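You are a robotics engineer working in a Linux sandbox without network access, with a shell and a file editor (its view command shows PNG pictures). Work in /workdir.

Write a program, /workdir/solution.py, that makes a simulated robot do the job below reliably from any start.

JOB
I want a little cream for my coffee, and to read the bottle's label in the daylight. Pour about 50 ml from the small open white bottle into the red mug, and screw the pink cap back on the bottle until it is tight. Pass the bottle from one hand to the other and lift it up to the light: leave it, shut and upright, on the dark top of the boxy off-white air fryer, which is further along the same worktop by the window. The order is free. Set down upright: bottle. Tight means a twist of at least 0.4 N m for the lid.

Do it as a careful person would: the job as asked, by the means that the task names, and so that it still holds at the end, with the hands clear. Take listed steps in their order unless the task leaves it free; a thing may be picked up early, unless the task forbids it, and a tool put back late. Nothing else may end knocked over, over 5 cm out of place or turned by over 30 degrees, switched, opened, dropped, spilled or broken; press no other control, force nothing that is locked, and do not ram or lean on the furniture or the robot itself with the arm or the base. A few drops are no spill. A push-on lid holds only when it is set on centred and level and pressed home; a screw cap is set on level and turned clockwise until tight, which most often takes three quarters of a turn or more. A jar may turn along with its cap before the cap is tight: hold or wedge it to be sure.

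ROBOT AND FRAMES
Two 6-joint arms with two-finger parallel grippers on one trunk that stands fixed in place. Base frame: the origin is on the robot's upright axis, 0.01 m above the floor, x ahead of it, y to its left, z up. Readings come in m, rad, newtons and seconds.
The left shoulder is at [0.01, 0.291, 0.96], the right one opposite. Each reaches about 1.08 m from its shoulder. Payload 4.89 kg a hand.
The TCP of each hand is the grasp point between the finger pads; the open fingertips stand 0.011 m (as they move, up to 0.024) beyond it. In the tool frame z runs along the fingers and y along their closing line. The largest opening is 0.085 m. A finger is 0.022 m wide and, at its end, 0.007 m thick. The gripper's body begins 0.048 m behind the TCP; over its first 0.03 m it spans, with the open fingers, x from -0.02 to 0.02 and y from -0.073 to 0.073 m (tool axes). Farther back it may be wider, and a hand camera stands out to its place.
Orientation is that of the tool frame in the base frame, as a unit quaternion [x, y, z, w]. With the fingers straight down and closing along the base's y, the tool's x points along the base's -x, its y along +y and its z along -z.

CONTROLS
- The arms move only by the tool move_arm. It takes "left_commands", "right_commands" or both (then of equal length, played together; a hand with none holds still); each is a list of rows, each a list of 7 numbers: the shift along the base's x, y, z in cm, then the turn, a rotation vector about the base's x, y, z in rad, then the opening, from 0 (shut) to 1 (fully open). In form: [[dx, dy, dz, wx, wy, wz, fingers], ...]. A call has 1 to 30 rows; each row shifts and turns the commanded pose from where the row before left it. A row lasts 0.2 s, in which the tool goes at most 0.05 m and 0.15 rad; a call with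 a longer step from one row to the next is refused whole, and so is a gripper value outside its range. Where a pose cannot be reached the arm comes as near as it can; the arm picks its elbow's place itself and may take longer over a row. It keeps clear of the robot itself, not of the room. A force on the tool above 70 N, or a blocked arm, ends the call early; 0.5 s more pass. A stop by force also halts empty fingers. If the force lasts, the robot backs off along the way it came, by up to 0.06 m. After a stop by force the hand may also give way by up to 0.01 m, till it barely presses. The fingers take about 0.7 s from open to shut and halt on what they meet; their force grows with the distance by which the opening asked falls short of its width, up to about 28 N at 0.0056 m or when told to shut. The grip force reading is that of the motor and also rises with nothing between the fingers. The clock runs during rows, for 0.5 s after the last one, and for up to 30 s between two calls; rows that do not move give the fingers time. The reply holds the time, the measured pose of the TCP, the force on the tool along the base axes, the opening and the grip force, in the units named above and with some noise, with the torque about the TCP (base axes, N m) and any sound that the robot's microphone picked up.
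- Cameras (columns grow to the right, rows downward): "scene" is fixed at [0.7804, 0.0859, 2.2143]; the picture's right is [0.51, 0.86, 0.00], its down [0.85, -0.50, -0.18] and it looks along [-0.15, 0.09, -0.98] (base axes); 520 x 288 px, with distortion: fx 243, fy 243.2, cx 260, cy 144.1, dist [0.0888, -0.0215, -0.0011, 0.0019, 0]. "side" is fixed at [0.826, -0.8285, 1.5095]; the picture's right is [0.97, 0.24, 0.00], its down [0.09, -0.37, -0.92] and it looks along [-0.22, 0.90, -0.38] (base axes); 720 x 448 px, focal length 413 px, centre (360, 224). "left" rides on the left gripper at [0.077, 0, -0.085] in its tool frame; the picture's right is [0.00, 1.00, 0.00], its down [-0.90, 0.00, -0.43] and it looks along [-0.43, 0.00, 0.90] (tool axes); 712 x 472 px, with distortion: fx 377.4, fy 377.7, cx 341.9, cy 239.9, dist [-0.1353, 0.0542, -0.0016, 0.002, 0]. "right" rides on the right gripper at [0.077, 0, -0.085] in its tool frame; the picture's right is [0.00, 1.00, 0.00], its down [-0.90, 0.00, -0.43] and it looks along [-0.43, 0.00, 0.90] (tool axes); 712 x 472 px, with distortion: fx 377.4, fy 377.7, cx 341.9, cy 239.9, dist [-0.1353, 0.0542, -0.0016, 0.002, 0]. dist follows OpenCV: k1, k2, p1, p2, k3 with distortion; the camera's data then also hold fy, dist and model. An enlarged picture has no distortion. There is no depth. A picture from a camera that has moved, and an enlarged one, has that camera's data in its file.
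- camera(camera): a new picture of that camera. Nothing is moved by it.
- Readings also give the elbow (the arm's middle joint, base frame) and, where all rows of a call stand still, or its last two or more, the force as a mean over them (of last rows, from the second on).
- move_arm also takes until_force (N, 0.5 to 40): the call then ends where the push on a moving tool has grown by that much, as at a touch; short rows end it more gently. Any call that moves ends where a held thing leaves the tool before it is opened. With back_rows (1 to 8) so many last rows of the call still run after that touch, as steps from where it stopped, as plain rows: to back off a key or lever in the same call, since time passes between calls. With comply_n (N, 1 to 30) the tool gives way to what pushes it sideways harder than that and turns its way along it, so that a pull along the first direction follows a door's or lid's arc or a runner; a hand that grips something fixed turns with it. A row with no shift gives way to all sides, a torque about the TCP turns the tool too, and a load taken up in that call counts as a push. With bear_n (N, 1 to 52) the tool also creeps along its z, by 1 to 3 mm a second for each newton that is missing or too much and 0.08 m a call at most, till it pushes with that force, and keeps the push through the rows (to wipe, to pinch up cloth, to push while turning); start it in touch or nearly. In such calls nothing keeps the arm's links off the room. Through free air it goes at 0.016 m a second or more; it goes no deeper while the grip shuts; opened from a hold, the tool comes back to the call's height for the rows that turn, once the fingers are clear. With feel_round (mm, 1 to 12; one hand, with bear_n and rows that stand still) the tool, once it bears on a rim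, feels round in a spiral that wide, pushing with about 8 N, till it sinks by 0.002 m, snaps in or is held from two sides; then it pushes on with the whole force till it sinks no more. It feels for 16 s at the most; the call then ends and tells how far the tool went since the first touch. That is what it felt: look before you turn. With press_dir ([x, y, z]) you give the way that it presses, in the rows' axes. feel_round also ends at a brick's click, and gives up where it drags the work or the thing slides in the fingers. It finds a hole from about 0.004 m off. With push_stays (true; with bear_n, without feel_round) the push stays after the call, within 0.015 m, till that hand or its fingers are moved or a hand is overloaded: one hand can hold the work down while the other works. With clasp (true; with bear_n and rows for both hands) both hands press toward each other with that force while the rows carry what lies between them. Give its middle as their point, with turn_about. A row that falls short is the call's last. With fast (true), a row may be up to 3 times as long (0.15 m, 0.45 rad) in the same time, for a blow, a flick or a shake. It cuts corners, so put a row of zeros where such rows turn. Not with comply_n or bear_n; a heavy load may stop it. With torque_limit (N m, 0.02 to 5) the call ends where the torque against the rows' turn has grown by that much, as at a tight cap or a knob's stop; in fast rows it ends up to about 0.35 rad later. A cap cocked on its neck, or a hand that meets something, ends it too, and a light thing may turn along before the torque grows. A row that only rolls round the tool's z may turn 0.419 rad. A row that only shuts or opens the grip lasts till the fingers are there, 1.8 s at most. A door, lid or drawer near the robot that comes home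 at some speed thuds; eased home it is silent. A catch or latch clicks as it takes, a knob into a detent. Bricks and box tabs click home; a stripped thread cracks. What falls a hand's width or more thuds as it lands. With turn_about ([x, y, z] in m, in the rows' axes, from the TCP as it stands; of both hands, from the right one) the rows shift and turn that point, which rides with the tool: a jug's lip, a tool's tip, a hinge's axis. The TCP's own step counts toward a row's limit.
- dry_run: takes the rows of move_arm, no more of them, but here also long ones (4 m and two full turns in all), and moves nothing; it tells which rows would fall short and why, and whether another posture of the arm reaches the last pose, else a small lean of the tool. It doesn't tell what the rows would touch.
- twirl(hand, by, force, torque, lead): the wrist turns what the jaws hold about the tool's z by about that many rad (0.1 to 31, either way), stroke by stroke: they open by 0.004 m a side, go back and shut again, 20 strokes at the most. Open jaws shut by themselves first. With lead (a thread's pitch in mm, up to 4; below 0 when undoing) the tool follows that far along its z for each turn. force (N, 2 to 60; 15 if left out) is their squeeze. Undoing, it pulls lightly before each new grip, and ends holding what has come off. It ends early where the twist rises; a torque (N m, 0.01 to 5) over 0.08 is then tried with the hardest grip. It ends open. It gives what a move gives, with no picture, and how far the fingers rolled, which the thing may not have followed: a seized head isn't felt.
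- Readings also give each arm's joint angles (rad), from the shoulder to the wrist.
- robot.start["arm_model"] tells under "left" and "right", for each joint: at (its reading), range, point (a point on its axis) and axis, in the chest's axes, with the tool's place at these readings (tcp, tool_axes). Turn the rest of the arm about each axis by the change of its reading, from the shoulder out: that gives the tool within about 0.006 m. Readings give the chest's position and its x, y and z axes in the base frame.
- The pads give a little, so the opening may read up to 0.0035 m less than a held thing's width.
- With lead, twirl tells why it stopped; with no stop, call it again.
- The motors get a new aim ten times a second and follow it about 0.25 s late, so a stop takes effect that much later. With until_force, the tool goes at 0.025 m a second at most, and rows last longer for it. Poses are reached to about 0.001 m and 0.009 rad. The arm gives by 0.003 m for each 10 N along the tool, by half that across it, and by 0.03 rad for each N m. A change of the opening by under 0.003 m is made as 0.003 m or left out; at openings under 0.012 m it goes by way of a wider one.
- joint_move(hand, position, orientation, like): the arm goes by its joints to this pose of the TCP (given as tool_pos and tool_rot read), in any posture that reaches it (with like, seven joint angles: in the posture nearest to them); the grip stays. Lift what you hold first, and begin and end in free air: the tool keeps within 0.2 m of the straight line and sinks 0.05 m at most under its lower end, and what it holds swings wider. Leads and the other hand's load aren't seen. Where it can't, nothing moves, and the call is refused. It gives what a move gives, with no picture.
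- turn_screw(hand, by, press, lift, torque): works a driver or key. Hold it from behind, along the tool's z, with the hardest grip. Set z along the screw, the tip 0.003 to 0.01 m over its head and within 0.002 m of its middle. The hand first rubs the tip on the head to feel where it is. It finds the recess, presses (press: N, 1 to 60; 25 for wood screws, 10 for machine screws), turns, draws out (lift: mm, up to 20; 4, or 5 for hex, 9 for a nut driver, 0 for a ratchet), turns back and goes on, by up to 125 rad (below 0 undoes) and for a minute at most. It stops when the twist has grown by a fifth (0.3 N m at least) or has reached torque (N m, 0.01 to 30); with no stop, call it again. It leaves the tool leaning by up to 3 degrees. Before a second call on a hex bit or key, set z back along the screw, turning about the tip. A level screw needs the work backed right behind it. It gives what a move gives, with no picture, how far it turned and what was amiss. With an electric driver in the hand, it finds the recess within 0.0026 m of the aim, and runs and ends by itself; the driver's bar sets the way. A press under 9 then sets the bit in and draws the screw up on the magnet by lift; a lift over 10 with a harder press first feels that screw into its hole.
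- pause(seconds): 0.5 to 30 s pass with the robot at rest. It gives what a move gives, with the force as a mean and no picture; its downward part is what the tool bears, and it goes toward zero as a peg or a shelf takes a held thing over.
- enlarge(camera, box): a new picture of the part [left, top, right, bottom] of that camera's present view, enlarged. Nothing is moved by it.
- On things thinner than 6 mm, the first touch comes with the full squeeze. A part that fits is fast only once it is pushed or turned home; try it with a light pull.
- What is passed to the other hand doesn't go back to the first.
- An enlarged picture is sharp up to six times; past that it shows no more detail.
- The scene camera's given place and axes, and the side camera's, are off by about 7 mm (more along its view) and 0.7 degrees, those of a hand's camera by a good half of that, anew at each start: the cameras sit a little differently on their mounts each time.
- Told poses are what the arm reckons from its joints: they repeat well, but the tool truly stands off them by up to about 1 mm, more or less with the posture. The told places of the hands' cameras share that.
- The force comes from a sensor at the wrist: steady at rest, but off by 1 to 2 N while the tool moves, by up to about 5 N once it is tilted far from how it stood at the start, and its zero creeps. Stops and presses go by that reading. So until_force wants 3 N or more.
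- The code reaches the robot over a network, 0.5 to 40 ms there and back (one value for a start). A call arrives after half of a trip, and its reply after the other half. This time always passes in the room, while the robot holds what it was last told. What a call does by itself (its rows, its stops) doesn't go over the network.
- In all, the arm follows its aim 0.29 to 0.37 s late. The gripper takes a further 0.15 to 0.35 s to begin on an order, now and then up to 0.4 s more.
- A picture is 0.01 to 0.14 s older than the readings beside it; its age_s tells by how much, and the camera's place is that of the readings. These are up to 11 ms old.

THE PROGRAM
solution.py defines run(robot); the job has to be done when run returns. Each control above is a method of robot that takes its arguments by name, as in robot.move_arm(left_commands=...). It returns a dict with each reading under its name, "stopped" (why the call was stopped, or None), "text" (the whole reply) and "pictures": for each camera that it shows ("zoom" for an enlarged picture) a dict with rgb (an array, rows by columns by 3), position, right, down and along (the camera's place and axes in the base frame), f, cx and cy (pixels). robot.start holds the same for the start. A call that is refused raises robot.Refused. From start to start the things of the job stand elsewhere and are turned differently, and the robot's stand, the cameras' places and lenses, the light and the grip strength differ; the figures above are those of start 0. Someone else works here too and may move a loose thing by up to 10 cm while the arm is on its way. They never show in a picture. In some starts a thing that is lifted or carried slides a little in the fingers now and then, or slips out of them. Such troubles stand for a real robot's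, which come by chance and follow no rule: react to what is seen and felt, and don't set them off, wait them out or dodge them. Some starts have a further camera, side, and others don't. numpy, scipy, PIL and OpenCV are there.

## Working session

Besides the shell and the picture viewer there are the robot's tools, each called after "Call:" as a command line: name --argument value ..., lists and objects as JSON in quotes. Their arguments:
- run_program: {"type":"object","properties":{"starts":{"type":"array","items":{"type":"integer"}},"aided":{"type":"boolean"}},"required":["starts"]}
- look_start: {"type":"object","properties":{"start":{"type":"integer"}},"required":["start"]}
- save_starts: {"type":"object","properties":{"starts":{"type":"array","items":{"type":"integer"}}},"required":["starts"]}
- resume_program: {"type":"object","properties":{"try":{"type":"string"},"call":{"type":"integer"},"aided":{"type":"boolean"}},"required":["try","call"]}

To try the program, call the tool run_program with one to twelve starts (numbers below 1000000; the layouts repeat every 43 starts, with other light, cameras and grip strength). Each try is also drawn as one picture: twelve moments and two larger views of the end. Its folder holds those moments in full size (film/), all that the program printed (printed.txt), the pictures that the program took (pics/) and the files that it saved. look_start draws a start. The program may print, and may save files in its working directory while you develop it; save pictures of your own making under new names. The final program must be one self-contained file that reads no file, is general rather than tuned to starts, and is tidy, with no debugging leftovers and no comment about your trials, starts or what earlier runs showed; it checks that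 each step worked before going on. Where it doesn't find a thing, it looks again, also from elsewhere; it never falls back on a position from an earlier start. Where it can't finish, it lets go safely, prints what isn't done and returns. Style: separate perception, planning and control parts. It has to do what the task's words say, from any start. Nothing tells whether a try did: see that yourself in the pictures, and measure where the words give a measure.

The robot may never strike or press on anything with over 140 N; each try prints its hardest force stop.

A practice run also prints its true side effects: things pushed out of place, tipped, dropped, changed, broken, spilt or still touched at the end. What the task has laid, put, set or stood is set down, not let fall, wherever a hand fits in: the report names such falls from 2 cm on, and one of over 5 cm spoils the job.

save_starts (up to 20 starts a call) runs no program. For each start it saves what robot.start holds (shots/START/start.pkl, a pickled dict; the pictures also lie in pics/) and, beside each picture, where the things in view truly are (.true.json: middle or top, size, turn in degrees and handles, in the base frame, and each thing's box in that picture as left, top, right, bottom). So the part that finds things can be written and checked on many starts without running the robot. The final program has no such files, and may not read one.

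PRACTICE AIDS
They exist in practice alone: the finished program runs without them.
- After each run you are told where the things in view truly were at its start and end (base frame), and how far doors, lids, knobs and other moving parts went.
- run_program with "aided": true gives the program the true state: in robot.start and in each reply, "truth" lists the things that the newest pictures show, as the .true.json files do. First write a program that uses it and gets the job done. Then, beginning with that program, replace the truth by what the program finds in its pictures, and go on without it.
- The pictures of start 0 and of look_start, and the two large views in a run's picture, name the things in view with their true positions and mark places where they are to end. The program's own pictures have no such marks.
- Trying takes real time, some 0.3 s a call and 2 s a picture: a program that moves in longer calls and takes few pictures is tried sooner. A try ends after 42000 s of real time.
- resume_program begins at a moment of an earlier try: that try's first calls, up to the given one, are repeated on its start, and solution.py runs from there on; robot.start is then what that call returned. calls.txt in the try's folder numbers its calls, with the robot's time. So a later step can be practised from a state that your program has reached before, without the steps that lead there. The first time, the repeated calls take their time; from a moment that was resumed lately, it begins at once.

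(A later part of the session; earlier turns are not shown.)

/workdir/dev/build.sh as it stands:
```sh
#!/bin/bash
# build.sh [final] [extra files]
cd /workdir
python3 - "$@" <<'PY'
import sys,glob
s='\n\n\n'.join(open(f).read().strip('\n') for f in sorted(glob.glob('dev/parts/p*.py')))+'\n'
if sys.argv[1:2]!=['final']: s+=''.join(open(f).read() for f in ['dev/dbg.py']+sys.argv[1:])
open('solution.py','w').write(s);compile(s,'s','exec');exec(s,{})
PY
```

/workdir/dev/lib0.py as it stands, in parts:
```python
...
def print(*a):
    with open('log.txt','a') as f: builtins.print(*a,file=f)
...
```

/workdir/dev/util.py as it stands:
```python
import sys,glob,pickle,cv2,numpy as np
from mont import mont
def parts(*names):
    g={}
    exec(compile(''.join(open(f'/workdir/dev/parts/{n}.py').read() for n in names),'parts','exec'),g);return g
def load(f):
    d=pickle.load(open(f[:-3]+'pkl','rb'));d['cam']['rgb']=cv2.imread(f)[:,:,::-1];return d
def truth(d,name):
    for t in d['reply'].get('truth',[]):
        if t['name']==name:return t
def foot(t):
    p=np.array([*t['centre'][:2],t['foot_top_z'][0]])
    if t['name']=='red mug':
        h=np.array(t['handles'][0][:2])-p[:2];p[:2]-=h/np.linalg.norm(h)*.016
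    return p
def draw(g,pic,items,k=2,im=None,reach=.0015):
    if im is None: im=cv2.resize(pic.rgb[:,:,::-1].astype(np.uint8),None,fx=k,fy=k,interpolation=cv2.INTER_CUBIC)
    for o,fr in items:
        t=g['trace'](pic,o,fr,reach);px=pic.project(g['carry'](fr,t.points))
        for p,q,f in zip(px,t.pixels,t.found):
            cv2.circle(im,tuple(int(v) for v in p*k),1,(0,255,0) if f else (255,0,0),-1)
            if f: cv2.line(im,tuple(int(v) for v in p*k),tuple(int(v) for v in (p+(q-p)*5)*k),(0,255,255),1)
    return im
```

Call:
run_program --starts '[479,76419,6,49]' --aided true

```text
start 479: the program ran to its end; ended at 337 s after 228 calls; force stops 0; side effects: none; picture: runs/033_start479/film.png
truly, at the start (base frame, m): cream bottle middle [0.504, -0.773, 0.987], turned -109.0 degrees; red mug middle [0.284, -0.769, 0.954], turned -59.0 degrees; air fryer middle [0.85, -0.448, 1.058], turned -136.0 degrees
truly, at the end (base frame, m): cream bottle middle [0.853, -0.438, 1.287], turned -150.0 degrees; red mug middle [0.284, -0.769, 0.954], turned -59.0 degrees; air fryer middle [0.85, -0.448, 1.058], turned -136.0 degrees; air fryer timer dial middle [0.706, -0.382, 1.144], turned to 0.0 degrees (shut 0.0, open 270.0); air fryer temperature dial middle [0.79, -0.302, 1.144], turned to 0.0 degrees (shut 0.0, open 270.0); sugar bowl middle [0.541, -0.531, 0.933], turned -46.0 degrees; air fryer basket middle [0.79, -0.386, 0.994], slid to 0.0 (shut 0.0, open 0.195)
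truly, parts that move: air fryer timer dial turns from 0 (shut) to 270 (open) degrees: 0 at the start, 0 to 0 on the way, 0 at the end; air fryer temperature dial turns from 0 (shut) to 270 (open) degrees: 0 at the start, 0 to 0 on the way, 0 at the end; can crusher ram slides from 0 (shut) to 100 (open) mm: 0 at the start, 0 to 0 on the way, 0 at the end; air fryer basket slides from 0 (shut) to 195 (open) mm: 0 at the start, 0 to 0 on the way, 0 at the end; can crusher lever turns from 0 (shut) to 125 (open) degrees: 0 at the start, 0 to 0 on the way, 0 at the end; sandwich press switch turns from -7 (shut) to 7 (open) degrees: -7 at the start, -7 to -7 on the way, -7 at the end; food box cupboard right door turns from 0 (shut) to 95 (open) degrees: 0 at the start, 0 to 0 on the way, 0 at the end; sandwich press plate turns from 0 (shut) to 100 (open) degrees: -0 at the start, -0 to -0 on the way, -0 at the end
Done: about 51 ml are in the mug, and the shut bottle stands on the air fryer.

start 76419: the program ran to its end; ended at 363 s after 243 calls; force stops 0; side effects: none; picture: runs/033_start76419/film.png
truly, at the start (base frame, m): cream bottle middle [0.391, -0.778, 0.984], turned 34.0 degrees; red mug middle [0.268, -0.86, 0.951], turned -48.0 degrees; air fryer middle [0.764, -0.506, 1.055], turned -141.0 degrees; air fryer timer dial middle [0.627, -0.427, 1.141], turned to 0.0 degrees (shut 0.0, open 270.0)
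truly, at the end (base frame, m): cream bottle middle [0.761, -0.496, 1.284], turned -7.0 degrees; red mug middle [0.268, -0.86, 0.951], turned -48.0 degrees; air fryer middle [0.764, -0.506, 1.055], turned -141.0 degrees; air fryer timer dial middle [0.627, -0.427, 1.141], turned to 0.0 degrees (shut 0.0, open 270.0); air fryer temperature dial middle [0.718, -0.354, 1.141], turned to 0.0 degrees (shut 0.0, open 270.0); air fryer basket middle [0.71, -0.438, 0.992], slid to 0.0 (shut 0.0, open 0.195); lid middle [0.761, -0.496, 1.359], turned -167.0 degrees; sugar bowl middle [0.449, -0.559, 0.93], turned -51.0 degrees
truly, parts that move: air fryer timer dial turns from 0 (shut) to 270 (open) degrees: 0 at the start, 0 to 0 on the way, 0 at the end; air fryer temperature dial turns from 0 (shut) to 270 (open) degrees: 0 at the start, 0 to 0 on the way, 0 at the end; air fryer basket slides from 0 (shut) to 195 (open) mm: 0 at the start, 0 to 0 on the way, 0 at the end; can crusher ram slides from 0 (shut) to 100 (open) mm: 0 at the start, 0 to 0 on the way, 0 at the end; can crusher lever turns from 0 (shut) to 125 (open) degrees: 0 at the start, 0 to 0 on the way, 0 at the end; sandwich press switch turns from -7 (shut) to 7 (open) degrees: -7 at the start, -7 to -7 on the way, -7 at the end; food box cupboard right door turns from 0 (shut) to 95 (open) degrees: 0 at the start, 0 to 0 on the way, 0 at the end; sandwich press plate turns from 0 (shut) to 100 (open) degrees: -0 at the start, -0 to -0 on the way, -0 at the end
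Done: about 47 ml are in the mug, and the shut bottle stands on the air fryer.

start 6: the program ran to its end; ended at 342 s after 225 calls; force stops 0; side effects: none; picture: runs/033_start6/film.png
truly, at the start (base frame, m): cream bottle middle [0.504, -0.773, 0.983], turned -109.0 degrees; red mug middle [0.283, -0.769, 0.95], turned -59.0 degrees; air fryer middle [0.85, -0.448, 1.054], turned -136.0 degrees
truly, at the end (base frame, m): cream bottle middle [0.85, -0.445, 1.283], turned -162.0 degrees; red mug middle [0.283, -0.769, 0.95], turned -59.0 degrees; air fryer middle [0.85, -0.448, 1.054], turned -136.0 degrees; air fryer timer dial middle [0.706, -0.383, 1.14], turned to 0.0 degrees (shut 0.0, open 270.0); air fryer temperature dial middle [0.789, -0.302, 1.14], turned to 0.0 degrees (shut 0.0, open 270.0); sugar bowl middle [0.541, -0.531, 0.929], turned -46.0 degrees; air fryer basket middle [0.79, -0.386, 0.99], slid to 0.0 (shut 0.0, open 0.195)
truly, parts that move: air fryer timer dial turns from 0 (shut) to 270 (open) degrees: 0 at the start, 0 to 0 on the way, 0 at the end; air fryer temperature dial turns from 0 (shut) to 270 (open) degrees: 0 at the start, 0 to 0 on the way, 0 at the end; can crusher ram slides from 0 (shut) to 100 (open) mm: 0 at the start, 0 to 0 on the way, 0 at the end; air fryer basket slides from 0 (shut) to 195 (open) mm: 0 at the start, 0 to 0 on the way, 0 at the end; can crusher lever turns from 0 (shut) to 125 (open) degrees: 0 at the start, 0 to 0 on the way, 0 at the end; sandwich press switch turns from -7 (shut) to 7 (open) degrees: -7 at the start, -7 to -7 on the way, -7 at the end; food box cupboard right door turns from 0 (shut) to 95 (open) degrees: 0 at the start, 0 to 0 on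 the way, 0 at the end; sandwich press plate turns from 0 (shut) to 100 (open) degrees: -0 at the start, -0 to -0 on the way, -0 at the end
Done: about 50 ml are in the mug, and the shut bottle stands on the air fryer.

start 49: the program ran to its end; ended at 342 s after 228 calls; force stops 0; side effects: none; picture: runs/033_start49/film.png
truly, at the start (base frame, m): cream bottle middle [0.504, -0.773, 0.985], turned -109.0 degrees; red mug middle [0.283, -0.769, 0.952], turned -59.0 degrees; air fryer middle [0.85, -0.448, 1.056], turned -136.0 degrees
truly, at the end (base frame, m): cream bottle middle [0.846, -0.442, 1.285], turned -156.0 degrees; red mug middle [0.283, -0.769, 0.952], turned -59.0 degrees; air fryer middle [0.85, -0.448, 1.056], turned -136.0 degrees; air fryer timer dial middle [0.706, -0.383, 1.142], turned to 0.0 degrees (shut 0.0, open 270.0); air fryer temperature dial middle [0.789, -0.302, 1.142], turned to 0.0 degrees (shut 0.0, open 270.0); sugar bowl middle [0.541, -0.531, 0.931], turned -46.0 degrees; air fryer basket middle [0.79, -0.386, 0.993], slid to 0.0 (shut 0.0, open 0.195)
truly, parts that move: air fryer timer dial turns from 0 (shut) to 270 (open) degrees: 0 at the start, 0 to 0 on the way, 0 at the end; air fryer temperature dial turns from 0 (shut) to 270 (open) degrees: 0 at the start, 0 to 0 on the way, 0 at the end; can crusher ram slides from 0 (shut) to 100 (open) mm: 0 at the start, 0 to 0 on the way, 0 at the end; air fryer basket slides from 0 (shut) to 195 (open) mm: 0 at the start, 0 to 0 on the way, 0 at the end; can crusher lever turns from 0 (shut) to 125 (open) degrees: 0 at the start, 0 to 0 on the way, 0 at the end; sandwich press switch turns from -7 (shut) to 7 (open) degrees: -7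 at the start, -7 to -7 on the way, -7 at the end; food box cupboard right door turns from 0 (shut) to 95 (open) degrees: 0 at the start, 0 to 0 on the way, 0 at the end; sandwich press plate turns from 0 (shut) to 100 (open) degrees: -0 at the start, -0 to -0 on the way, -0 at the end
Done: about 48 ml are in the mug, and the shut bottle stands on the air fryer.
```

```bash
cd /workdir; python3 dev/summ.py 033 | cut -c1-260; for s in 479 76419 6 49; do echo == $s; grep -E "STOP|TEXT|!!|>> (survey$|start_over|put_back|put_away)" runs/033_start$s/log.txt | cut -c1-220; done; OMP_NUM_THREADS=1 python3 dev/final_level.py runs/033_*
```

```text
== 033_start6 L6 79.6:13 80.5:12 81.7:24 82.2:30 82.7:34 83.2:43 83.3:48 69.3:49 69.3:50 69.3:49 | mugq 0.4 grip 78.3 78.5
   q fryer 0.22 bottle 0.00 cap 0.00 mug 0.00 neck 0.73 hcap 0.78 end 0.89 touch 25 4 18 5 25 4 twist 0.6@4.60
    [16] TEXT right hand out of reach, approached as far as the arm can: row 12 (row 12: the arm would meet the ro ; [18] TEXT right hand out of reach, approached as far as the arm can: row 1 (row 1: the arm would meet the robo ; [25] sees_change -> False ; [1
== 033_start49 L6 78.4:- 78.9:- 79.4:13 80.6:8 81.8:21 82.4:26 83.2:37 83.3:42 83.5:52 69.5:47 69.5:48 69.5:48 | mugq 0.35 grip 78.5 78.7
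   q fryer 0.19 bottle 0.00 cap 0.00 mug 0.00 neck 0.72 hcap 0.72 end 0.78 touch 27 3 19 4 25 4 twist 0.63@4.60
    [16] TEXT right hand out of reach, approached as far as the arm can: row 12 (row 12: the arm would meet the ro ; [18] TEXT right hand out of reach, approached as far as the arm can: row 1 (row 1: the arm would meet the robo ; [25] sees_change -> False ; [1
== 033_start479 L6 80.8:11 81.9:19 82.7:30 83.0:37 83.2:42 83.4:45 83.5:50 69.5:51 69.5:51 69.5:52 | mugq 0.42 grip 79.4 79.4
   q fryer 0.36 bottle 0.00 cap 0.00 mug 0.00 neck 0.74 hcap 0.77 end 0.82 touch 26 3 19 4 20 4 twist 0.64@4.60
    [16] TEXT right hand out of reach, approached as far as the arm can: row 12 (row 12: the arm would meet the ro ; [18] TEXT right hand out of reach, approached as far as the arm can: row 1 (row 1: the arm would meet the robo ; [25] sees_change -> False ; [1
== 033_start76419 L8 80.8:13 81.7:26 82.1:25 83.0:30 83.5:44 69.5:44 69.5:44 69.5:44 83.5:48 69.5:46 69.5:48 69.5:47 | mugq 0.35 grip 78.6 78.8
   q fryer 0.47 bottle 0.00 cap 0.00 mug 0.00 neck 0.68 hcap 0.76 end 0.88 touch 25 4 8 5 10 4 10 14 5 24 4 twist 0.64@4.60
    [16] TEXT right hand out of reach, approached as far as the arm can: row 12 (row 12: the arm would meet the ro ; [18] TEXT right hand out of reach, approached as far as the arm can: row 1 (row 1: the arm would meet the robo ; [27] sees_change -> False ; [1
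== 479
[10|16.5] >> survey
[16|30.6] TEXT right hand out of reach, approached as far as the arm can: row 12 (row 12: the arm would meet the robot's body; short by 0.01 m and 0.105 rad)
[18|31.4] TEXT right hand out of reach, approached as far as the arm can: row 1 (row 1: the arm would meet the robot's body; short by 0.013 m and 0.07 rad)
[107|132.4] >> put_back
== 76419
[10|15.7] >> survey
[16|29.9] TEXT right hand out of reach, approached as far as the arm can: row 12 (row 12: the arm would meet the robot's body; short by 0.011 m and 0.105 rad)
[18|30.7] TEXT right hand out of reach, approached as far as the arm can: row 1 (row 1: the arm would meet the robot's body; short by 0.005 m and 0.017 rad)
[116|148.3] >> put_back
== 6
[10|18.0] >> survey
[16|31.0] TEXT right hand out of reach, approached as far as the arm can: row 12 (row 12: the arm would meet the robot's body; short by 0.007 m and 0.07 rad)
[18|31.8] TEXT right hand out of reach, approached as far as the arm can: row 1 (row 1: the arm would meet the robot's body; short by 0.01 m and 0.07 rad)
[104|132.1] >> put_back
== 49
[10|16.3] >> survey
[16|29.1] TEXT right hand out of reach, approached as far as the arm can: row 12 (row 12: the arm would meet the robot's body; short by 0.007 m and 0.07 rad)
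[18|30.0] TEXT right hand out of reach, approached as far as the arm can: row 1 (row 1: the arm would meet the robot's body; short by 0.012 m and 0.07 rad)
[107|133.7] >> put_back
runs/033_start49 no calibration
033_start6 0 1 1 22 - 0 1 1 1 1 11 13 24 33 36 46 50 71 74 77
033_start479 0 0 0 0 0 0 0 0 0 0 2 13 20 33 40 44 47 51 50 50 50
runs/033_start76419 no calibration
```

View /workdir/runs/033_start479/film.png

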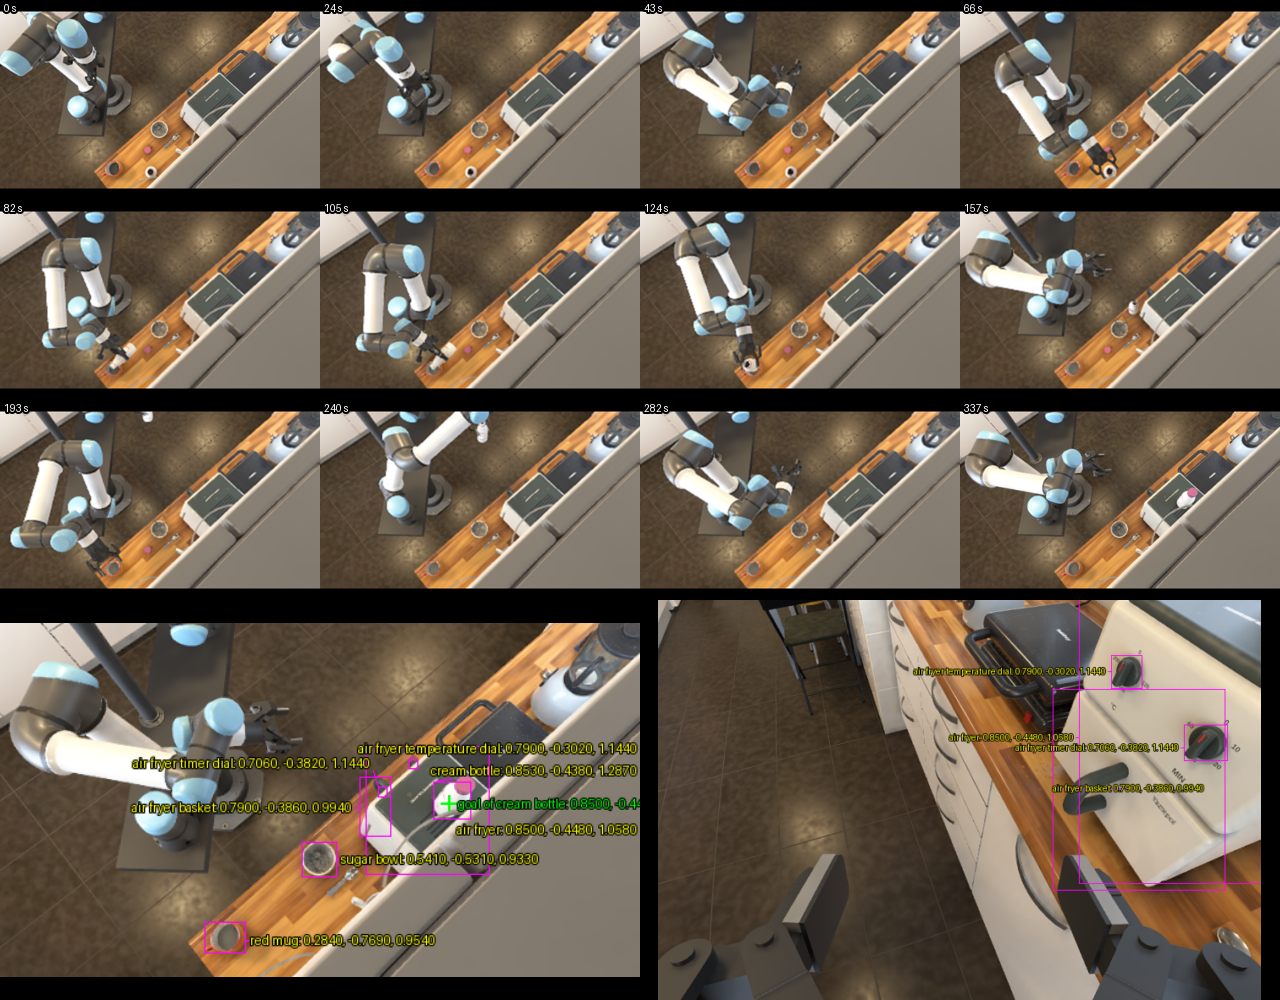

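```bash
cd /workdir && cat dev/strips.py dev/final_level.py
```

```text
from util import *
g=parts('p1','p2a','p2b');globals().update(g)
depths=np.arange(-0.006,0.024,0.0002);aside=np.linspace(-80,80,161)*DEG
def strip(f,label):
    d=load(f);p=Picture(d['cam']).mounted(d['error'])
    s=find_near(p,MUG,d['room']['mug'],.004);m=pose((*s.frame[:2,3],d['room']['height']))
    r=refine(p,MUG,m,(0.01,0.01,0.001,0,0,0),0.004).frame[:3,3]
    px=p.project(r+MUG_FLOOR*UP+MUG_BORE*heading(azimuth_of(r-p.eye)+aside)+depths[:,None,None]*UP)
    im=np.clip(sample(p.rgb,px)[::-1,:,::-1]*1.4,0,255).astype(np.uint8);im=cv2.resize(im,None,fx=1.8,fy=1.5)
    for ml in range(0,80,10):
        y=int((0.024-ml/4071)/0.0002*1.5)-1
        for x in 0,140,282: cv2.line(im,(x,y),(x+(8 if ml%50==0 else 3),y),(0,255,0),1)
    cv2.putText(im,label,(4,14),0,.5,(0,255,255),1);return im
def strips(run,last=99):
    L=[l for l in open(run+'/log.txt') if ' OBS ' in l][-last:]
    return [strip(f"{run}/x{int(l[1:l.index('|')]):03d}_right.png",run[-4:]+' '+l.split()[0][1:-1].split('|')[1]+'s '+l.split()[2]+': '+l.split()[4]) for l in L]
def grid(ims,c=6):
    ims=ims+[ims[0]*0]*(-len(ims)%c);cv2.imwrite('/tmp/a.png',np.vstack([np.hstack(ims[i:i+c]) for i in range(0,len(ims),c)]))
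if __name__=='__main__': grid([s for r in sys.argv[2:] for s in strips(r,int(sys.argv[1]))])
"""Replays the calibration of a final-build run from its pictures, and shows the last calm level."""
import json
from util import *
from multiprocessing import Pool
g=parts('p1','p2a','p2b');globals().update(g)
def P(f):
    d=json.load(open(f[:-3]+'json'));d['rgb']=cv2.imread(f)[:,:,::-1];return Picture(d)
depths=np.arange(0,0.021,0.0002);aside=np.linspace(-70,70,141)*DEG
def one(run):
    fs=sorted(glob.glob(run+'/pics/*_right.png'))[1:];pics=[P(f) for f in fs]
    S=[(p,o,find_anywhere(p,o,.9)) for p in pics[1:4] for o in(BOTTLE,CAP,MUG)];S=[s for s in S if s[2].quality>.5]
    err,fr=calibrate(S,.9)
    if len(fr)<3: return print(run,'no calibration')
    s=find_near(pics[5].mounted(err),BOTTLE,fr[BOTTLE],.012)
    if s.quality>.5: err,fr=calibrate(S+[(pics[5].mounted(err),BOTTLE,s)],fr[MUG][2,3])
    m=fr[MUG];pour=[p.mounted(err) for p in pics if np.linalg.norm(p.eye-m[:3,3]-.09*UP)<.2 and abs(p.frame[2,0])>.4 and p.shows(p.project(m[:3,3]+.03*UP))]
    lv=[gauge_cream(p,m) for p in pour];p=pour[-1];r=refine(p,MUG,m,(0.01,0.01,0.001,0,0,0),0.004).frame[:3,3]
    a=sample(p.rgb,p.project(r+MUG_FLOOR*UP+MUG_BORE*heading(azimuth_of(r-p.eye)+aside)+depths[:,None,None]*UP));a*=125/np.median(a)
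    im=cv2.resize(np.clip(a[::-1,:,::-1],0,255).astype(np.uint8),None,fx=2,fy=2)
    for ml in range(10,80,10):
        y=int((depths[-1]-ml/4071.5)/0.0001)+1;cv2.putText(im,str(ml),(10,y+4),0,.35,(0,255,0),1)
        for x in 0,100,180,274: cv2.line(im,(x,y),(x+(8 if ml==50 else 3),y),(0,255,0),1)
    cv2.putText(im,run.split('start')[1],(4,14),0,.5,(0,255,255),1)
    print(run[5:],*['-' if v is None else round(v) for v in lv]);return im
with Pool(4) as Q: ims=[i for i in Q.map(one,sys.argv[1:]) if i is not None]
ims+=[ims[0]*0]*(-len(ims)%6);cv2.imwrite('/tmp/a.png',np.vstack([np.hstack(ims[i:i+6]) for i in range(0,len(ims),6)]))
```

```bash
cd /workdir && python3 dev/strips.py 3 runs/033_start6 runs/033_start49 runs/033_start479 runs/033_start76419; ls runs/033_start6/pics | head -14; grep -n -E "survey|calibrate" runs/033_start6/log.txt | cut -c1-220 | head; grep -m1 "T red mug" runs/033_start6/log.txt
```

```text
000_left.json
000_left.png
000_right.json
000_right.png
000_scene.json
000_scene.png
000_side.json
000_side.png
003_left.json
003_left.png
006_left.json
006_left.png
011_left.json
011_left.png
9:[10|18.0] >> survey
10:[14|24.9] >> survey_closely
13:[21|36.1] calibrate -> ([-0.0013, 0.0019, -0.0003, 0.0111, 0.0014, -0.0027], ([508.5, -776.3, 895.3] z[0.0, 0.0, 1.0], [479.8, -653.6, 895.3] z[0.0, 0.0, 1.0], [301.6, -764.3, 895.3] z[0.0, 0.0, 1.0]))
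14:[21|36.1] survey_closely -> True
25:[28|53.1] calibrate -> ([0.0002, 0.0043, -0.0084, 0.0117, 0.0008, -0.0008], ([505.5, -773.3, 902.8] z[0.0, 0.0, 1.0], [477.1, -650.6, 902.8] z[0.0, 0.0, 1.0], [298.7, -761.0, 902.8] z[0.0, 0.0, 1.0]))
115:[145|210.2] calibrate -> ([0.0004, 0.0044, -0.0083, 0.0118, 0.0005, -0.0009], ([505.4, -773.3, 902.8] z[0.0, 0.0, 1.0], [477.0, -650.7, 902.8] z[0.0, 0.0, 1.0], [298.6, -761.0, 902.8] z[0.0, 0.0, 1.0]))
[3|3.5]    T red mug [0.283, -0.769, 0.95] 0
```

View /tmp/a.png

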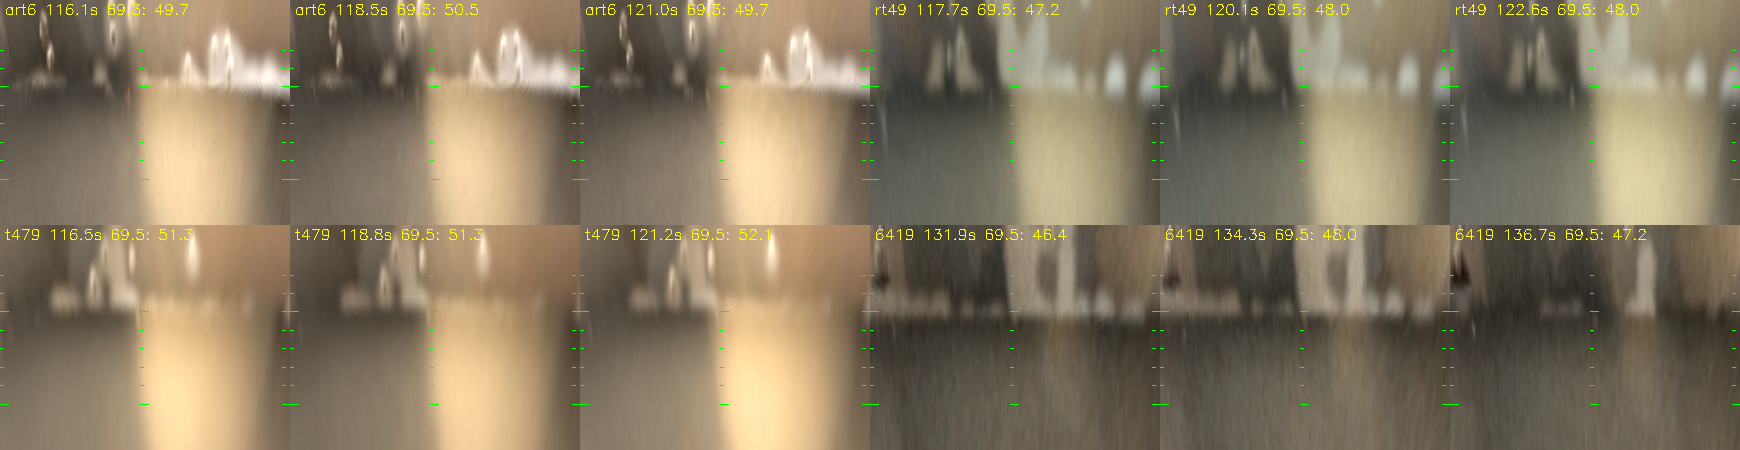

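```bash
cd /workdir && cp -r dev/parts dev/bak/parts_033 && dev/build.sh final && cp solution.py dev/bak/solution_034.py && tail -5 solution.py && python3 -m pyflakes solution.py 2>/dev/null; python3 -c "
import random;random.seed(34)
s=[random.randrange(20000,1000000) for _ in range(24)];print(s,[x%43 for x in s])"
```

```text
        job.work()
        print(f"Done: about {job.pouring.poured:.0f} ml are in the mug, and the shut bottle stands on the air fryer.")
    except Trouble as trouble:
        print(f"Stopped because {trouble}. Not done: {', '.join(step.name for step in job.steps)}.")
        job.let_go_safely()
[574628, 394417, 634200, 49016, 904291, 260451, 962297, 51361, 945039, 427954, 402411, 87705, 464674, 341056, 377704, 119124, 632419, 556533, 882490, 182344, 121180, 307550, 383934, 660245] [19, 21, 36, 39, 1, 0, 0, 19, 28, 18, 17, 28, 16, 23, 35, 14, 18, 27, 1, 24, 6, 14, 30, 23]
```

Call:
run_program --starts '[574628,394417,634200,49016,904291,260451,962297,51361,945039,427954,402411,87705]'

```text
start 574628: the program ran to its end; ended at 297 s after 205 calls; force stops 0; side effects: none; picture: runs/034_start574628/film.png
truly, at the start (base frame, m): cream bottle middle [0.74, -0.281, 0.987], turned 80.0 degrees; red mug middle [0.628, -0.326, 0.954], turned -32.0 degrees; air fryer middle [0.856, 0.223, 1.058], turned -97.0 degrees; air fryer timer dial middle [0.703, 0.183, 1.144], turned to 0.0 degrees (shut 0.0, open 270.0)
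truly, at the end (base frame, m): cream bottle middle [0.841, 0.233, 1.287], turned -109.0 degrees; red mug middle [0.627, -0.327, 0.954], turned -32.0 degrees; air fryer middle [0.856, 0.223, 1.058], turned -97.0 degrees; air fryer timer dial middle [0.703, 0.183, 1.144], turned to 0.0 degrees (shut 0.0, open 270.0); air fryer temperature dial middle [0.717, 0.299, 1.144], turned to 0.0 degrees (shut 0.0, open 270.0); air fryer basket middle [0.77, 0.234, 0.994], slid to 0.0 (shut 0.0, open 0.195); lid middle [0.841, 0.233, 1.361], turned -58.0 degrees
truly, parts that move: air fryer timer dial turns from 0 (shut) to 270 (open) degrees: 0 at the start, 0 to 0 on the way, 0 at the end; air fryer temperature dial turns from 0 (shut) to 270 (open) degrees: 0 at the start, 0 to 0 on the way, 0 at the end; can crusher ram slides from 0 (shut) to 100 (open) mm: 0 at the start, 0 to 0 on the way, 0 at the end; can crusher lever turns from 0 (shut) to 125 (open) degrees: 0 at the start, 0 to 0 on the way, 0 at the end; breakfast cupboard right door turns from 0 (shut) to 95 (open) degrees: 0 at the start, 0 to 0 on the way, 0 at the end; air fryer basket slides from 0 (shut) to 195 (open) mm: 0 at the start, 0 to 0 on the way, 0 at the end; sandwich press switch turns from -7 (shut) to 7 (open) degrees: -7 at the start, -7 to -7 on the way, -7 at the end; food box cupboard right door turns from 0 (shut) to 95 (open) degrees: 0 at the start, 0 to 0 on the way, 0 at the end
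Done: about 53 ml are in the mug, and the shut bottle stands on the air fryer.

start 394417: the program ran to its end; ended at 250 s after 179 calls; force stops 0; side effects: none; picture: runs/034_start394417/film.png
truly, at the start (base frame, m): cream bottle middle [0.879, -0.039, 0.981], turned 80.0 degrees; red mug middle [0.889, -0.283, 0.948], turned 65.0 degrees; air fryer middle [0.857, 0.368, 1.052], turned -89.0 degrees
truly, at the end (base frame, m): cream bottle middle [0.851, 0.367, 1.281], turned -168.0 degrees; red mug middle [0.889, -0.283, 0.948], turned 65.0 degrees; air fryer middle [0.857, 0.368, 1.052], turned -89.0 degrees; air fryer timer dial middle [0.71, 0.307, 1.138], turned to 0.0 degrees (shut 0.0, open 270.0); air fryer temperature dial middle [0.708, 0.423, 1.138], turned to 0.0 degrees (shut 0.0, open 270.0); air fryer basket middle [0.77, 0.366, 0.989], slid to 0.0 (shut 0.0, open 0.195); lid middle [0.851, 0.367, 1.356], turned -47.0 degrees
truly, parts that move: air fryer timer dial turns from 0 (shut) to 270 (open) degrees: 0 at the start, 0 to 0 on the way, 0 at the end; air fryer temperature dial turns from 0 (shut) to 270 (open) degrees: 0 at the start, 0 to 0 on the way, 0 at the end; can crusher ram slides from 0 (shut) to 100 (open) mm: 0 at the start, 0 to 0 on the way, 0 at the end; air fryer basket slides from 0 (shut) to 195 (open) mm: 0 at the start, 0 to 0 on the way, 0 at the end; can crusher lever turns from 0 (shut) to 125 (open) degrees: 0 at the start, 0 to 0 on the way, 0 at the end; food box cupboard right door turns from 0 (shut) to 95 (open) degrees: 0 at the start, 0 to 0 on the way, 0 at the end; sandwich press plate turns from 0 (shut) to 100 (open) degrees: -0 at the start, -0 to -0 on the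 way, -0 at the end
Done: about 49 ml are in the mug, and the shut bottle stands on the air fryer.

start 634200: the program ran to its end; ended at 251 s after 176 calls; force stops 0; side effects: none; picture: runs/034_start634200/film.png
truly, at the start (base frame, m): cream bottle middle [0.843, -0.097, 0.974], turned 46.0 degrees; red mug middle [0.747, -0.218, 0.941], turned 180.0 degrees; air fryer middle [0.855, 0.407, 1.045], turned -85.0 degrees
truly, at the end (base frame, m): cream bottle middle [0.841, 0.398, 1.274], turned -166.0 degrees; red mug middle [0.747, -0.218, 0.941], turned 180.0 degrees; air fryer middle [0.855, 0.407, 1.045], turned -85.0 degrees; air fryer timer dial middle [0.712, 0.337, 1.131], turned to 0.0 degrees (shut 0.0, open 270.0); air fryer temperature dial middle [0.703, 0.453, 1.131], turned to 0.0 degrees (shut 0.0, open 270.0); air fryer basket middle [0.768, 0.4, 0.982], slid to 0.0 (shut 0.0, open 0.195); sugar bowl middle [0.723, 0.115, 0.92], turned 5.0 degrees; lid middle [0.841, 0.398, 1.349], turned -47.0 degrees
truly, parts that move: air fryer timer dial turns from 0 (shut) to 270 (open) degrees: 0 at the start, 0 to 0 on the way, 0 at the end; air fryer temperature dial turns from 0 (shut) to 270 (open) degrees: 0 at the start, 0 to 0 on the way, 0 at the end; can crusher ram slides from 0 (shut) to 100 (open) mm: 0 at the start, 0 to 0 on the way, 0 at the end; can crusher lever turns from 0 (shut) to 125 (open) degrees: 0 at the start, 0 to 0 on the way, 0 at the end; air fryer basket slides from 0 (shut) to 195 (open) mm: 0 at the start, 0 to 0 on the way, 0 at the end; small yellow food box lid turns from 0 (shut) to 115 (open) degrees: -0 at the start, -0 to -0 on the way, -0 at the end; food box cupboard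 right door turns from 0 (shut) to 95 (open) degrees: 0 at the start, 0 to 0 on the way, 0 at the end; sandwich press switch turns from -7 (shut) to 7 (open) degrees: -7 at the start, -7 to -7 on the way, -7 at the end
Done: about 54 ml are in the mug, and the shut bottle stands on the air fryer.

start 49016: the program ran to its end; ended at 255 s after 184 calls; force stops 0; side effects: none; picture: runs/034_start49016/film.png
truly, at the start (base frame, m): cream bottle middle [0.819, -0.142, 0.984], turned 119.0 degrees; red mug middle [0.693, -0.251, 0.951], turned -56.0 degrees; air fryer middle [0.849, 0.323, 1.055], turned -89.0 degrees; air fryer timer dial middle [0.702, 0.263, 1.141], turned to 0.0 degrees (shut 0.0, open 270.0)
truly, at the end (base frame, m): cream bottle middle [0.834, 0.321, 1.284], turned -113.0 degrees; red mug middle [0.693, -0.251, 0.951], turned -56.0 degrees; air fryer middle [0.849, 0.323, 1.055], turned -89.0 degrees; air fryer timer dial middle [0.702, 0.263, 1.141], turned to 0.0 degrees (shut 0.0, open 270.0); air fryer temperature dial middle [0.7, 0.379, 1.141], turned to 0.0 degrees (shut 0.0, open 270.0); air fryer basket middle [0.762, 0.322, 0.991], slid to 0.0 (shut 0.0, open 0.195); lid middle [0.834, 0.321, 1.358], turned -64.0 degrees; sugar bowl middle [0.699, 0.04, 0.93], turned 1.0 degrees
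truly, parts that move: air fryer timer dial turns from 0 (shut) to 270 (open) degrees: 0 at the start, 0 to 0 on the way, 0 at the end; air fryer temperature dial turns from 0 (shut) to 270 (open) degrees: 0 at the start, 0 to 0 on the way, 0 at the end; can crusher ram slides from 0 (shut) to 100 (open) mm: 0 at the start, 0 to 0 on the way, 0 at the end; air fryer basket slides from 0 (shut) to 195 (open) mm: 0 at the start, 0 to 0 on the way, 0 at the end; can crusher lever turns from 0 (shut) to 125 (open) degrees: 0 at the start, 0 to 0 on the way, 0 at the end; sandwich press switch turns from -7 (shut) to 7 (open) degrees: -7 at the start, -7 to -7 on the way, -7 at the end; food box cupboard right door turns from 0 (shut) to 95 (open) degrees: 0 at the start, 0 to 0 on the way, 0 at the end; breakfast cupboard left door turns from 0 (shut) to 95 (open) degrees: 0 at the start, 0 to 0 on the way, 0 at the end
Done: about 52 ml are in the mug, and the shut bottle stands on the air fryer.

start 904291: the program ran to its end; ended at 273 s after 187 calls; force stops 0; side effects: none; picture: runs/034_start904291/film.png
truly, at the start (base frame, m): cream bottle middle [0.876, -0.047, 0.976], turned -167.0 degrees; red mug middle [0.771, -0.229, 0.944], turned 89.0 degrees; air fryer middle [0.871, 0.449, 1.048], turned -84.0 degrees
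truly, at the end (base frame, m): cream bottle middle [0.849, 0.444, 1.277], turned -44.0 degrees; red mug middle [0.771, -0.229, 0.944], turned 89.0 degrees; air fryer middle [0.871, 0.449, 1.048], turned -84.0 degrees; air fryer timer dial middle [0.73, 0.376, 1.134], turned to 0.0 degrees (shut 0.0, open 270.0); air fryer temperature dial middle [0.719, 0.492, 1.134], turned to 0.0 degrees (shut 0.0, open 270.0); sugar bowl middle [0.745, 0.154, 0.923], turned 6.0 degrees; air fryer basket middle [0.785, 0.44, 0.984], slid to 0.0 (shut 0.0, open 0.195)
truly, parts that move: air fryer timer dial turns from 0 (shut) to 270 (open) degrees: 0 at the start, 0 to 0 on the way, 0 at the end; air fryer temperature dial turns from 0 (shut) to 270 (open) degrees: 0 at the start, 0 to 0 on the way, 0 at the end; can crusher ram slides from 0 (shut) to 100 (open) mm: 0 at the start, 0 to 0 on the way, 0 at the end; can crusher lever turns from 0 (shut) to 125 (open) degrees: 0 at the start, 0 to 0 on the way, 0 at the end; air fryer basket slides from 0 (shut) to 195 (open) mm: 0 at the start, 0 to 0 on the way, 0 at the end; small yellow food box lid turns from 0 (shut) to 115 (open) degrees: -0 at the start, -0 to -0 on the way, -0 at the end; food box cupboard right door turns from 0 (shut) to 95 (open) degrees: 0 at the start, 0 to 0 on the way, 0 at the end; sandwich press switch turns from -7 (shut) to 7 (open) degrees: -7 at the start, -7 to -7 on the way, -7 at the end
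Done: about 52 ml are in the mug, and the shut bottle stands on the air fryer.

start 260451: the program ran to its end; ended at 269 s after 192 calls; force stops 0; side effects: none; picture: runs/034_start260451/film.png
truly, at the start (base frame, m): cream bottle middle [0.825, -0.091, 0.97], turned -74.0 degrees; red mug middle [0.928, -0.225, 0.937], turned -30.0 degrees; air fryer middle [0.843, 0.415, 1.041], turned -85.0 degrees
truly, at the end (base frame, m): cream bottle middle [0.832, 0.408, 1.27], turned 53.0 degrees; red mug middle [0.928, -0.225, 0.937], turned -30.0 degrees; air fryer middle [0.843, 0.415, 1.041], turned -85.0 degrees; air fryer timer dial middle [0.701, 0.344, 1.127], turned to 0.0 degrees (shut 0.0, open 270.0); air fryer temperature dial middle [0.691, 0.46, 1.127], turned to 0.0 degrees (shut 0.0, open 270.0); sugar bowl middle [0.714, 0.123, 0.917], turned 5.0 degrees; air fryer basket middle [0.756, 0.408, 0.978], slid to 0.0 (shut 0.0, open 0.195); lid middle [0.832, 0.408, 1.345], turned -46.0 degrees
truly, parts that move: air fryer timer dial turns from 0 (shut) to 270 (open) degrees: 0 at the start, 0 to 0 on the way, 0 at the end; air fryer temperature dial turns from 0 (shut) to 270 (open) degrees: 0 at the start, 0 to 0 on the way, 0 at the end; can crusher ram slides from 0 (shut) to 100 (open) mm: 0 at the start, 0 to 0 on the way, 0 at the end; can crusher lever turns from 0 (shut) to 125 (open) degrees: 0 at the start, 0 to 0 on the way, 0 at the end; air fryer basket slides from 0 (shut) to 195 (open) mm: 0 at the start, 0 to 0 on the way, 0 at the end; small yellow food box lid turns from 0 (shut) to 115 (open) degrees: -0 at the start, -0 to -0 on the way, -0 at the end; food box cupboard right door turns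 from 0 (shut) to 95 (open) degrees: 0 at the start, 0 to 0 on the way, 0 at the end; breakfast cupboard left door turns from 0 (shut) to 95 (open) degrees: 0 at the start, 0 to 0 on the way, 0 at the end
Done: about 50 ml are in the mug, and the shut bottle stands on the air fryer.

start 962297: the program ran to its end; ended at 281 s after 209 calls; force stops 0; side effects: none; picture: runs/034_start962297/film.png
truly, at the start (base frame, m): cream bottle middle [0.825, -0.091, 0.986], turned -74.0 degrees; red mug middle [0.928, -0.225, 0.953], turned -30.0 degrees; air fryer middle [0.843, 0.415, 1.057], turned -85.0 degrees
truly, at the end (base frame, m): cream bottle middle [0.827, 0.404, 1.286], turned 47.0 degrees; red mug middle [0.928, -0.225, 0.953], turned -30.0 degrees; air fryer middle [0.843, 0.415, 1.057], turned -85.0 degrees; air fryer timer dial middle [0.701, 0.344, 1.143], turned to 0.0 degrees (shut 0.0, open 270.0); air fryer temperature dial middle [0.691, 0.46, 1.143], turned to 0.0 degrees (shut 0.0, open 270.0); sugar bowl middle [0.714, 0.123, 0.932], turned 5.0 degrees; air fryer basket middle [0.756, 0.408, 0.994], slid to 0.0 (shut 0.0, open 0.195); lid middle [0.827, 0.404, 1.361], turned -45.0 degrees
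truly, parts that move: air fryer timer dial turns from 0 (shut) to 270 (open) degrees: 0 at the start, 0 to 0 on the way, 0 at the end; air fryer temperature dial turns from 0 (shut) to 270 (open) degrees: 0 at the start, 0 to 0 on the way, 0 at the end; can crusher ram slides from 0 (shut) to 100 (open) mm: 0 at the start, 0 to 0 on the way, 0 at the end; can crusher lever turns from 0 (shut) to 125 (open) degrees: 0 at the start, 0 to 0 on the way, 0 at the end; air fryer basket slides from 0 (shut) to 195 (open) mm: 0 at the start, 0 to 0 on the way, 0 at the end; small yellow food box lid turns from 0 (shut) to 115 (open) degrees: -0 at the start, -0 to -0 on the way, -0 at the end; food box cupboard right door turns from 0 (shut) to 95 (open) degrees: 0 at the start, 0 to 0 on the way, 0 at the end; sandwich press switch turns from -7 (shut) to 7 (open) degrees: -7 at the start, -7 to -7 on the way, -7 at the end
Done: about 48 ml are in the mug, and the shut bottle stands on the air fryer.

start 51361: the program ran to its end; ended at 288 s after 206 calls; force stops 0; side effects: none; picture: runs/034_start51361/film.png
truly, at the start (base frame, m): cream bottle middle [0.74, -0.281, 0.98], turned 80.0 degrees; red mug middle [0.628, -0.326, 0.947], turned -32.0 degrees; air fryer middle [0.856, 0.223, 1.051], turned -97.0 degrees; air fryer timer dial middle [0.703, 0.183, 1.137], turned to 0.0 degrees (shut 0.0, open 270.0)
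truly, at the end (base frame, m): cream bottle middle [0.843, 0.223, 1.28], turned -119.0 degrees; red mug middle [0.628, -0.327, 0.947], turned -32.0 degrees; air fryer middle [0.856, 0.223, 1.051], turned -97.0 degrees; air fryer timer dial middle [0.703, 0.183, 1.137], turned to 0.0 degrees (shut 0.0, open 270.0); air fryer temperature dial middle [0.717, 0.299, 1.137], turned to 0.0 degrees (shut 0.0, open 270.0); air fryer basket middle [0.77, 0.234, 0.988], slid to 0.0 (shut 0.0, open 0.195); lid middle [0.843, 0.223, 1.355], turned -65.0 degrees
truly, parts that move: air fryer timer dial turns from 0 (shut) to 270 (open) degrees: 0 at the start, 0 to 0 on the way, 0 at the end; air fryer temperature dial turns from 0 (shut) to 270 (open) degrees: 0 at the start, 0 to 0 on the way, 0 at the end; can crusher ram slides from 0 (shut) to 100 (open) mm: 0 at the start, 0 to 0 on the way, 0 at the end; can crusher lever turns from 0 (shut) to 125 (open) degrees: 0 at the start, 0 to 0 on the way, 0 at the end; breakfast cupboard right door turns from 0 (shut) to 95 (open) degrees: 0 at the start, 0 to 0 on the way, 0 at the end; air fryer basket slides from 0 (shut) to 195 (open) mm: 0 at the start, 0 to 0 on the way, 0 at the end; sandwich press switch turns from -7 (shut) to 7 (open) degrees: -7 at the start, -7 to -7 on the way, -7 at the end; breakfast cupboard left door turns from 0 (shut) to 95 (open) degrees: 0 at the start, 0 to 0 on the way, 0 at the end
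Done: about 50 ml are in the mug, and the shut bottle stands on the air fryer.

start 945039: the program ran to its end; ended at 313 s after 217 calls; force stops 0; side effects: none; picture: runs/034_start945039/film.png
truly, at the start (base frame, m): cream bottle middle [0.822, -0.177, 0.974], turned 110.0 degrees; red mug middle [0.677, -0.374, 0.941], turned 8.0 degrees; air fryer middle [0.887, 0.246, 1.045], turned -93.0 degrees
truly, at the end (base frame, m): cream bottle middle [0.88, 0.245, 1.274], turned -147.0 degrees; red mug middle [0.677, -0.374, 0.941], turned 8.0 degrees; air fryer middle [0.887, 0.246, 1.045], turned -93.0 degrees; air fryer timer dial middle [0.737, 0.195, 1.131], turned to 0.0 degrees (shut 0.0, open 270.0); air fryer temperature dial middle [0.743, 0.311, 1.131], turned to 0.0 degrees (shut 0.0, open 270.0); air fryer basket middle [0.8, 0.25, 0.982], slid to 0.0 (shut 0.0, open 0.195); lid middle [0.88, 0.245, 1.349], turned -58.0 degrees
truly, parts that move: air fryer timer dial turns from 0 (shut) to 270 (open) degrees: 0 at the start, 0 to 0 on the way, 0 at the end; air fryer temperature dial turns from 0 (shut) to 270 (open) degrees: 0 at the start, 0 to 0 on the way, 0 at the end; can crusher ram slides from 0 (shut) to 100 (open) mm: 0 at the start, 0 to 0 on the way, 0 at the end; air fryer basket slides from 0 (shut) to 195 (open) mm: 0 at the start, 0 to 0 on the way, 0 at the end; can crusher lever turns from 0 (shut) to 125 (open) degrees: 0 at the start, 0 to 0 on the way, 0 at the end; sandwich press switch turns from -7 (shut) to 7 (open) degrees: -7 at the start, -7 to -7 on the way, -7 at the end; food box cupboard right door turns from 0 (shut) to 95 (open) degrees: 0 at the start, 0 to 0 on the way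, 0 at the end; breakfast cupboard left door turns from 0 (shut) to 95 (open) degrees: 0 at the start, 0 to 0 on the way, 0 at the end
Done: about 51 ml are in the mug, and the shut bottle stands on the air fryer.

start 427954: the program ran to its end; ended at 260 s after 186 calls; force stops 0; side effects: none; picture: runs/034_start427954/film.png
truly, at the start (base frame, m): cream bottle middle [0.9, -0.098, 0.979], turned 175.0 degrees; red mug middle [0.894, -0.278, 0.946], turned 147.0 degrees; air fryer middle [0.895, 0.323, 1.05], turned -91.0 degrees
truly, at the end (base frame, m): cream bottle middle [0.889, 0.321, 1.279], turned -74.0 degrees; red mug middle [0.894, -0.278, 0.946], turned 147.0 degrees; air fryer middle [0.895, 0.323, 1.05], turned -91.0 degrees; air fryer timer dial middle [0.747, 0.267, 1.136], turned to 0.0 degrees (shut 0.0, open 270.0); air fryer temperature dial middle [0.749, 0.383, 1.136], turned to 0.0 degrees (shut 0.0, open 270.0); air fryer basket middle [0.809, 0.324, 0.986], slid to 0.0 (shut 0.0, open 0.195)
truly, parts that move: air fryer timer dial turns from 0 (shut) to 270 (open) degrees: 0 at the start, 0 to 0 on the way, 0 at the end; air fryer temperature dial turns from 0 (shut) to 270 (open) degrees: 0 at the start, 0 to 0 on the way, 0 at the end; can crusher ram slides from 0 (shut) to 100 (open) mm: 0 at the start, 0 to 0 on the way, 0 at the end; can crusher lever turns from 0 (shut) to 125 (open) degrees: 0 at the start, 0 to 0 on the way, 0 at the end; air fryer basket slides from 0 (shut) to 195 (open) mm: 0 at the start, 0 to 0 on the way, 0 at the end; food box cupboard right door turns from 0 (shut) to 95 (open) degrees: 0 at the start, 0 to 0 on the way, 0 at the end; breakfast cupboard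 left door turns from 0 (shut) to 95 (open) degrees: 0 at the start, 0 to 0 on the way, 0 at the end; sandwich press switch turns from -7 (shut) to 7 (open) degrees: -7 at the start, -7 to -7 on the way, -7 at the end
Done: about 50 ml are in the mug, and the shut bottle stands on the air fryer.

start 402411: the program ran to its end; ended at 260 s after 183 calls; force stops 0; side effects: none; picture: runs/034_start402411/film.png
truly, at the start (base frame, m): cream bottle middle [0.796, -0.136, 0.981], turned -157.0 degrees; red mug middle [0.754, -0.26, 0.948], turned 67.0 degrees; air fryer middle [0.777, 0.331, 1.052], turned -89.0 degrees; air fryer timer dial middle [0.631, 0.27, 1.138], turned to 0.0 degrees (shut 0.0, open 270.0)
truly, at the end (base frame, m): cream bottle middle [0.766, 0.336, 1.281], turned -22.0 degrees; red mug middle [0.754, -0.26, 0.948], turned 67.0 degrees; air fryer middle [0.777, 0.331, 1.052], turned -89.0 degrees; air fryer timer dial middle [0.631, 0.27, 1.138], turned to 0.0 degrees (shut 0.0, open 270.0); air fryer temperature dial middle [0.628, 0.386, 1.138], turned to 0.0 degrees (shut 0.0, open 270.0); air fryer basket middle [0.69, 0.329, 0.989], slid to 0.0 (shut 0.0, open 0.195); lid middle [0.766, 0.336, 1.356], turned -49.0 degrees; sugar bowl middle [0.68, 0.037, 0.928], turned 2.0 degrees
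truly, parts that move: air fryer timer dial turns from 0 (shut) to 270 (open) degrees: 0 at the start, 0 to 0 on the way, 0 at the end; air fryer temperature dial turns from 0 (shut) to 270 (open) degrees: 0 at the start, 0 to 0 on the way, 0 at the end; air fryer basket slides from 0 (shut) to 195 (open) mm: 0 at the start, 0 to 0 on the way, 0 at the end; can crusher ram slides from 0 (shut) to 100 (open) mm: 0 at the start, 0 to 0 on the way, 0 at the end; can crusher lever turns from 0 (shut) to 125 (open) degrees: 0 at the start, 0 to 0 on the way, 0 at the end; sandwich press switch turns from -7 (shut) to 7 (open) degrees: -7 at the start, -7 to -7 on the way, -7 at the end; food box cupboard right door turns from 0 (shut) to 95 (open) degrees: 0 at the start, 0 to 0 on the way, 0 at the end; sandwich press plate turns from 0 (shut) to 100 (open) degrees: -0 at the start, -0 to -0 on the way, -0 at the end
Done: about 53 ml are in the mug, and the shut bottle stands on the air fryer.

start 87705: the program ran to its end; ended at 244 s after 179 calls; force stops 0; side effects: none; picture: runs/034_start87705/film.png
truly, at the start (base frame, m): cream bottle middle [0.822, -0.177, 0.985], turned 110.0 degrees; red mug middle [0.677, -0.374, 0.952], turned 8.0 degrees; air fryer middle [0.887, 0.246, 1.056], turned -93.0 degrees
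truly, at the end (base frame, m): cream bottle middle [0.887, 0.249, 1.285], turned -139.0 degrees; red mug middle [0.677, -0.374, 0.952], turned 8.0 degrees; air fryer middle [0.887, 0.246, 1.056], turned -93.0 degrees; air fryer timer dial middle [0.737, 0.195, 1.142], turned to 0.0 degrees (shut 0.0, open 270.0); air fryer temperature dial middle [0.743, 0.311, 1.142], turned to 0.0 degrees (shut 0.0, open 270.0); air fryer basket middle [0.8, 0.25, 0.993], slid to 0.0 (shut 0.0, open 0.195); lid middle [0.887, 0.249, 1.36], turned -53.0 degrees
truly, parts that move: air fryer timer dial turns from 0 (shut) to 270 (open) degrees: 0 at the start, 0 to 0 on the way, 0 at the end; air fryer temperature dial turns from 0 (shut) to 270 (open) degrees: 0 at the start, 0 to 0 on the way, 0 at the end; can crusher ram slides from 0 (shut) to 100 (open) mm: 0 at the start, 0 to 0 on the way, 0 at the end; air fryer basket slides from 0 (shut) to 195 (open) mm: 0 at the start, 0 to 0 on the way, 0 at the end; can crusher lever turns from 0 (shut) to 125 (open) degrees: 0 at the start, 0 to 0 on the way, 0 at the end; sandwich press switch turns from -7 (shut) to 7 (open) degrees: -7 at the start, -7 to -7 on the way, -7 at the end; food box cupboard right door turns from 0 (shut) to 95 (open) degrees: 0 at the start, 0 to 0 on the way, 0 at the end; breakfast cupboard left door turns from 0 (shut) to 95 (open) degrees: 0 at the start, 0 to 0 on the way, 0 at the end
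Done: about 53 ml are in the mug, and the shut bottle stands on the air fryer.
```

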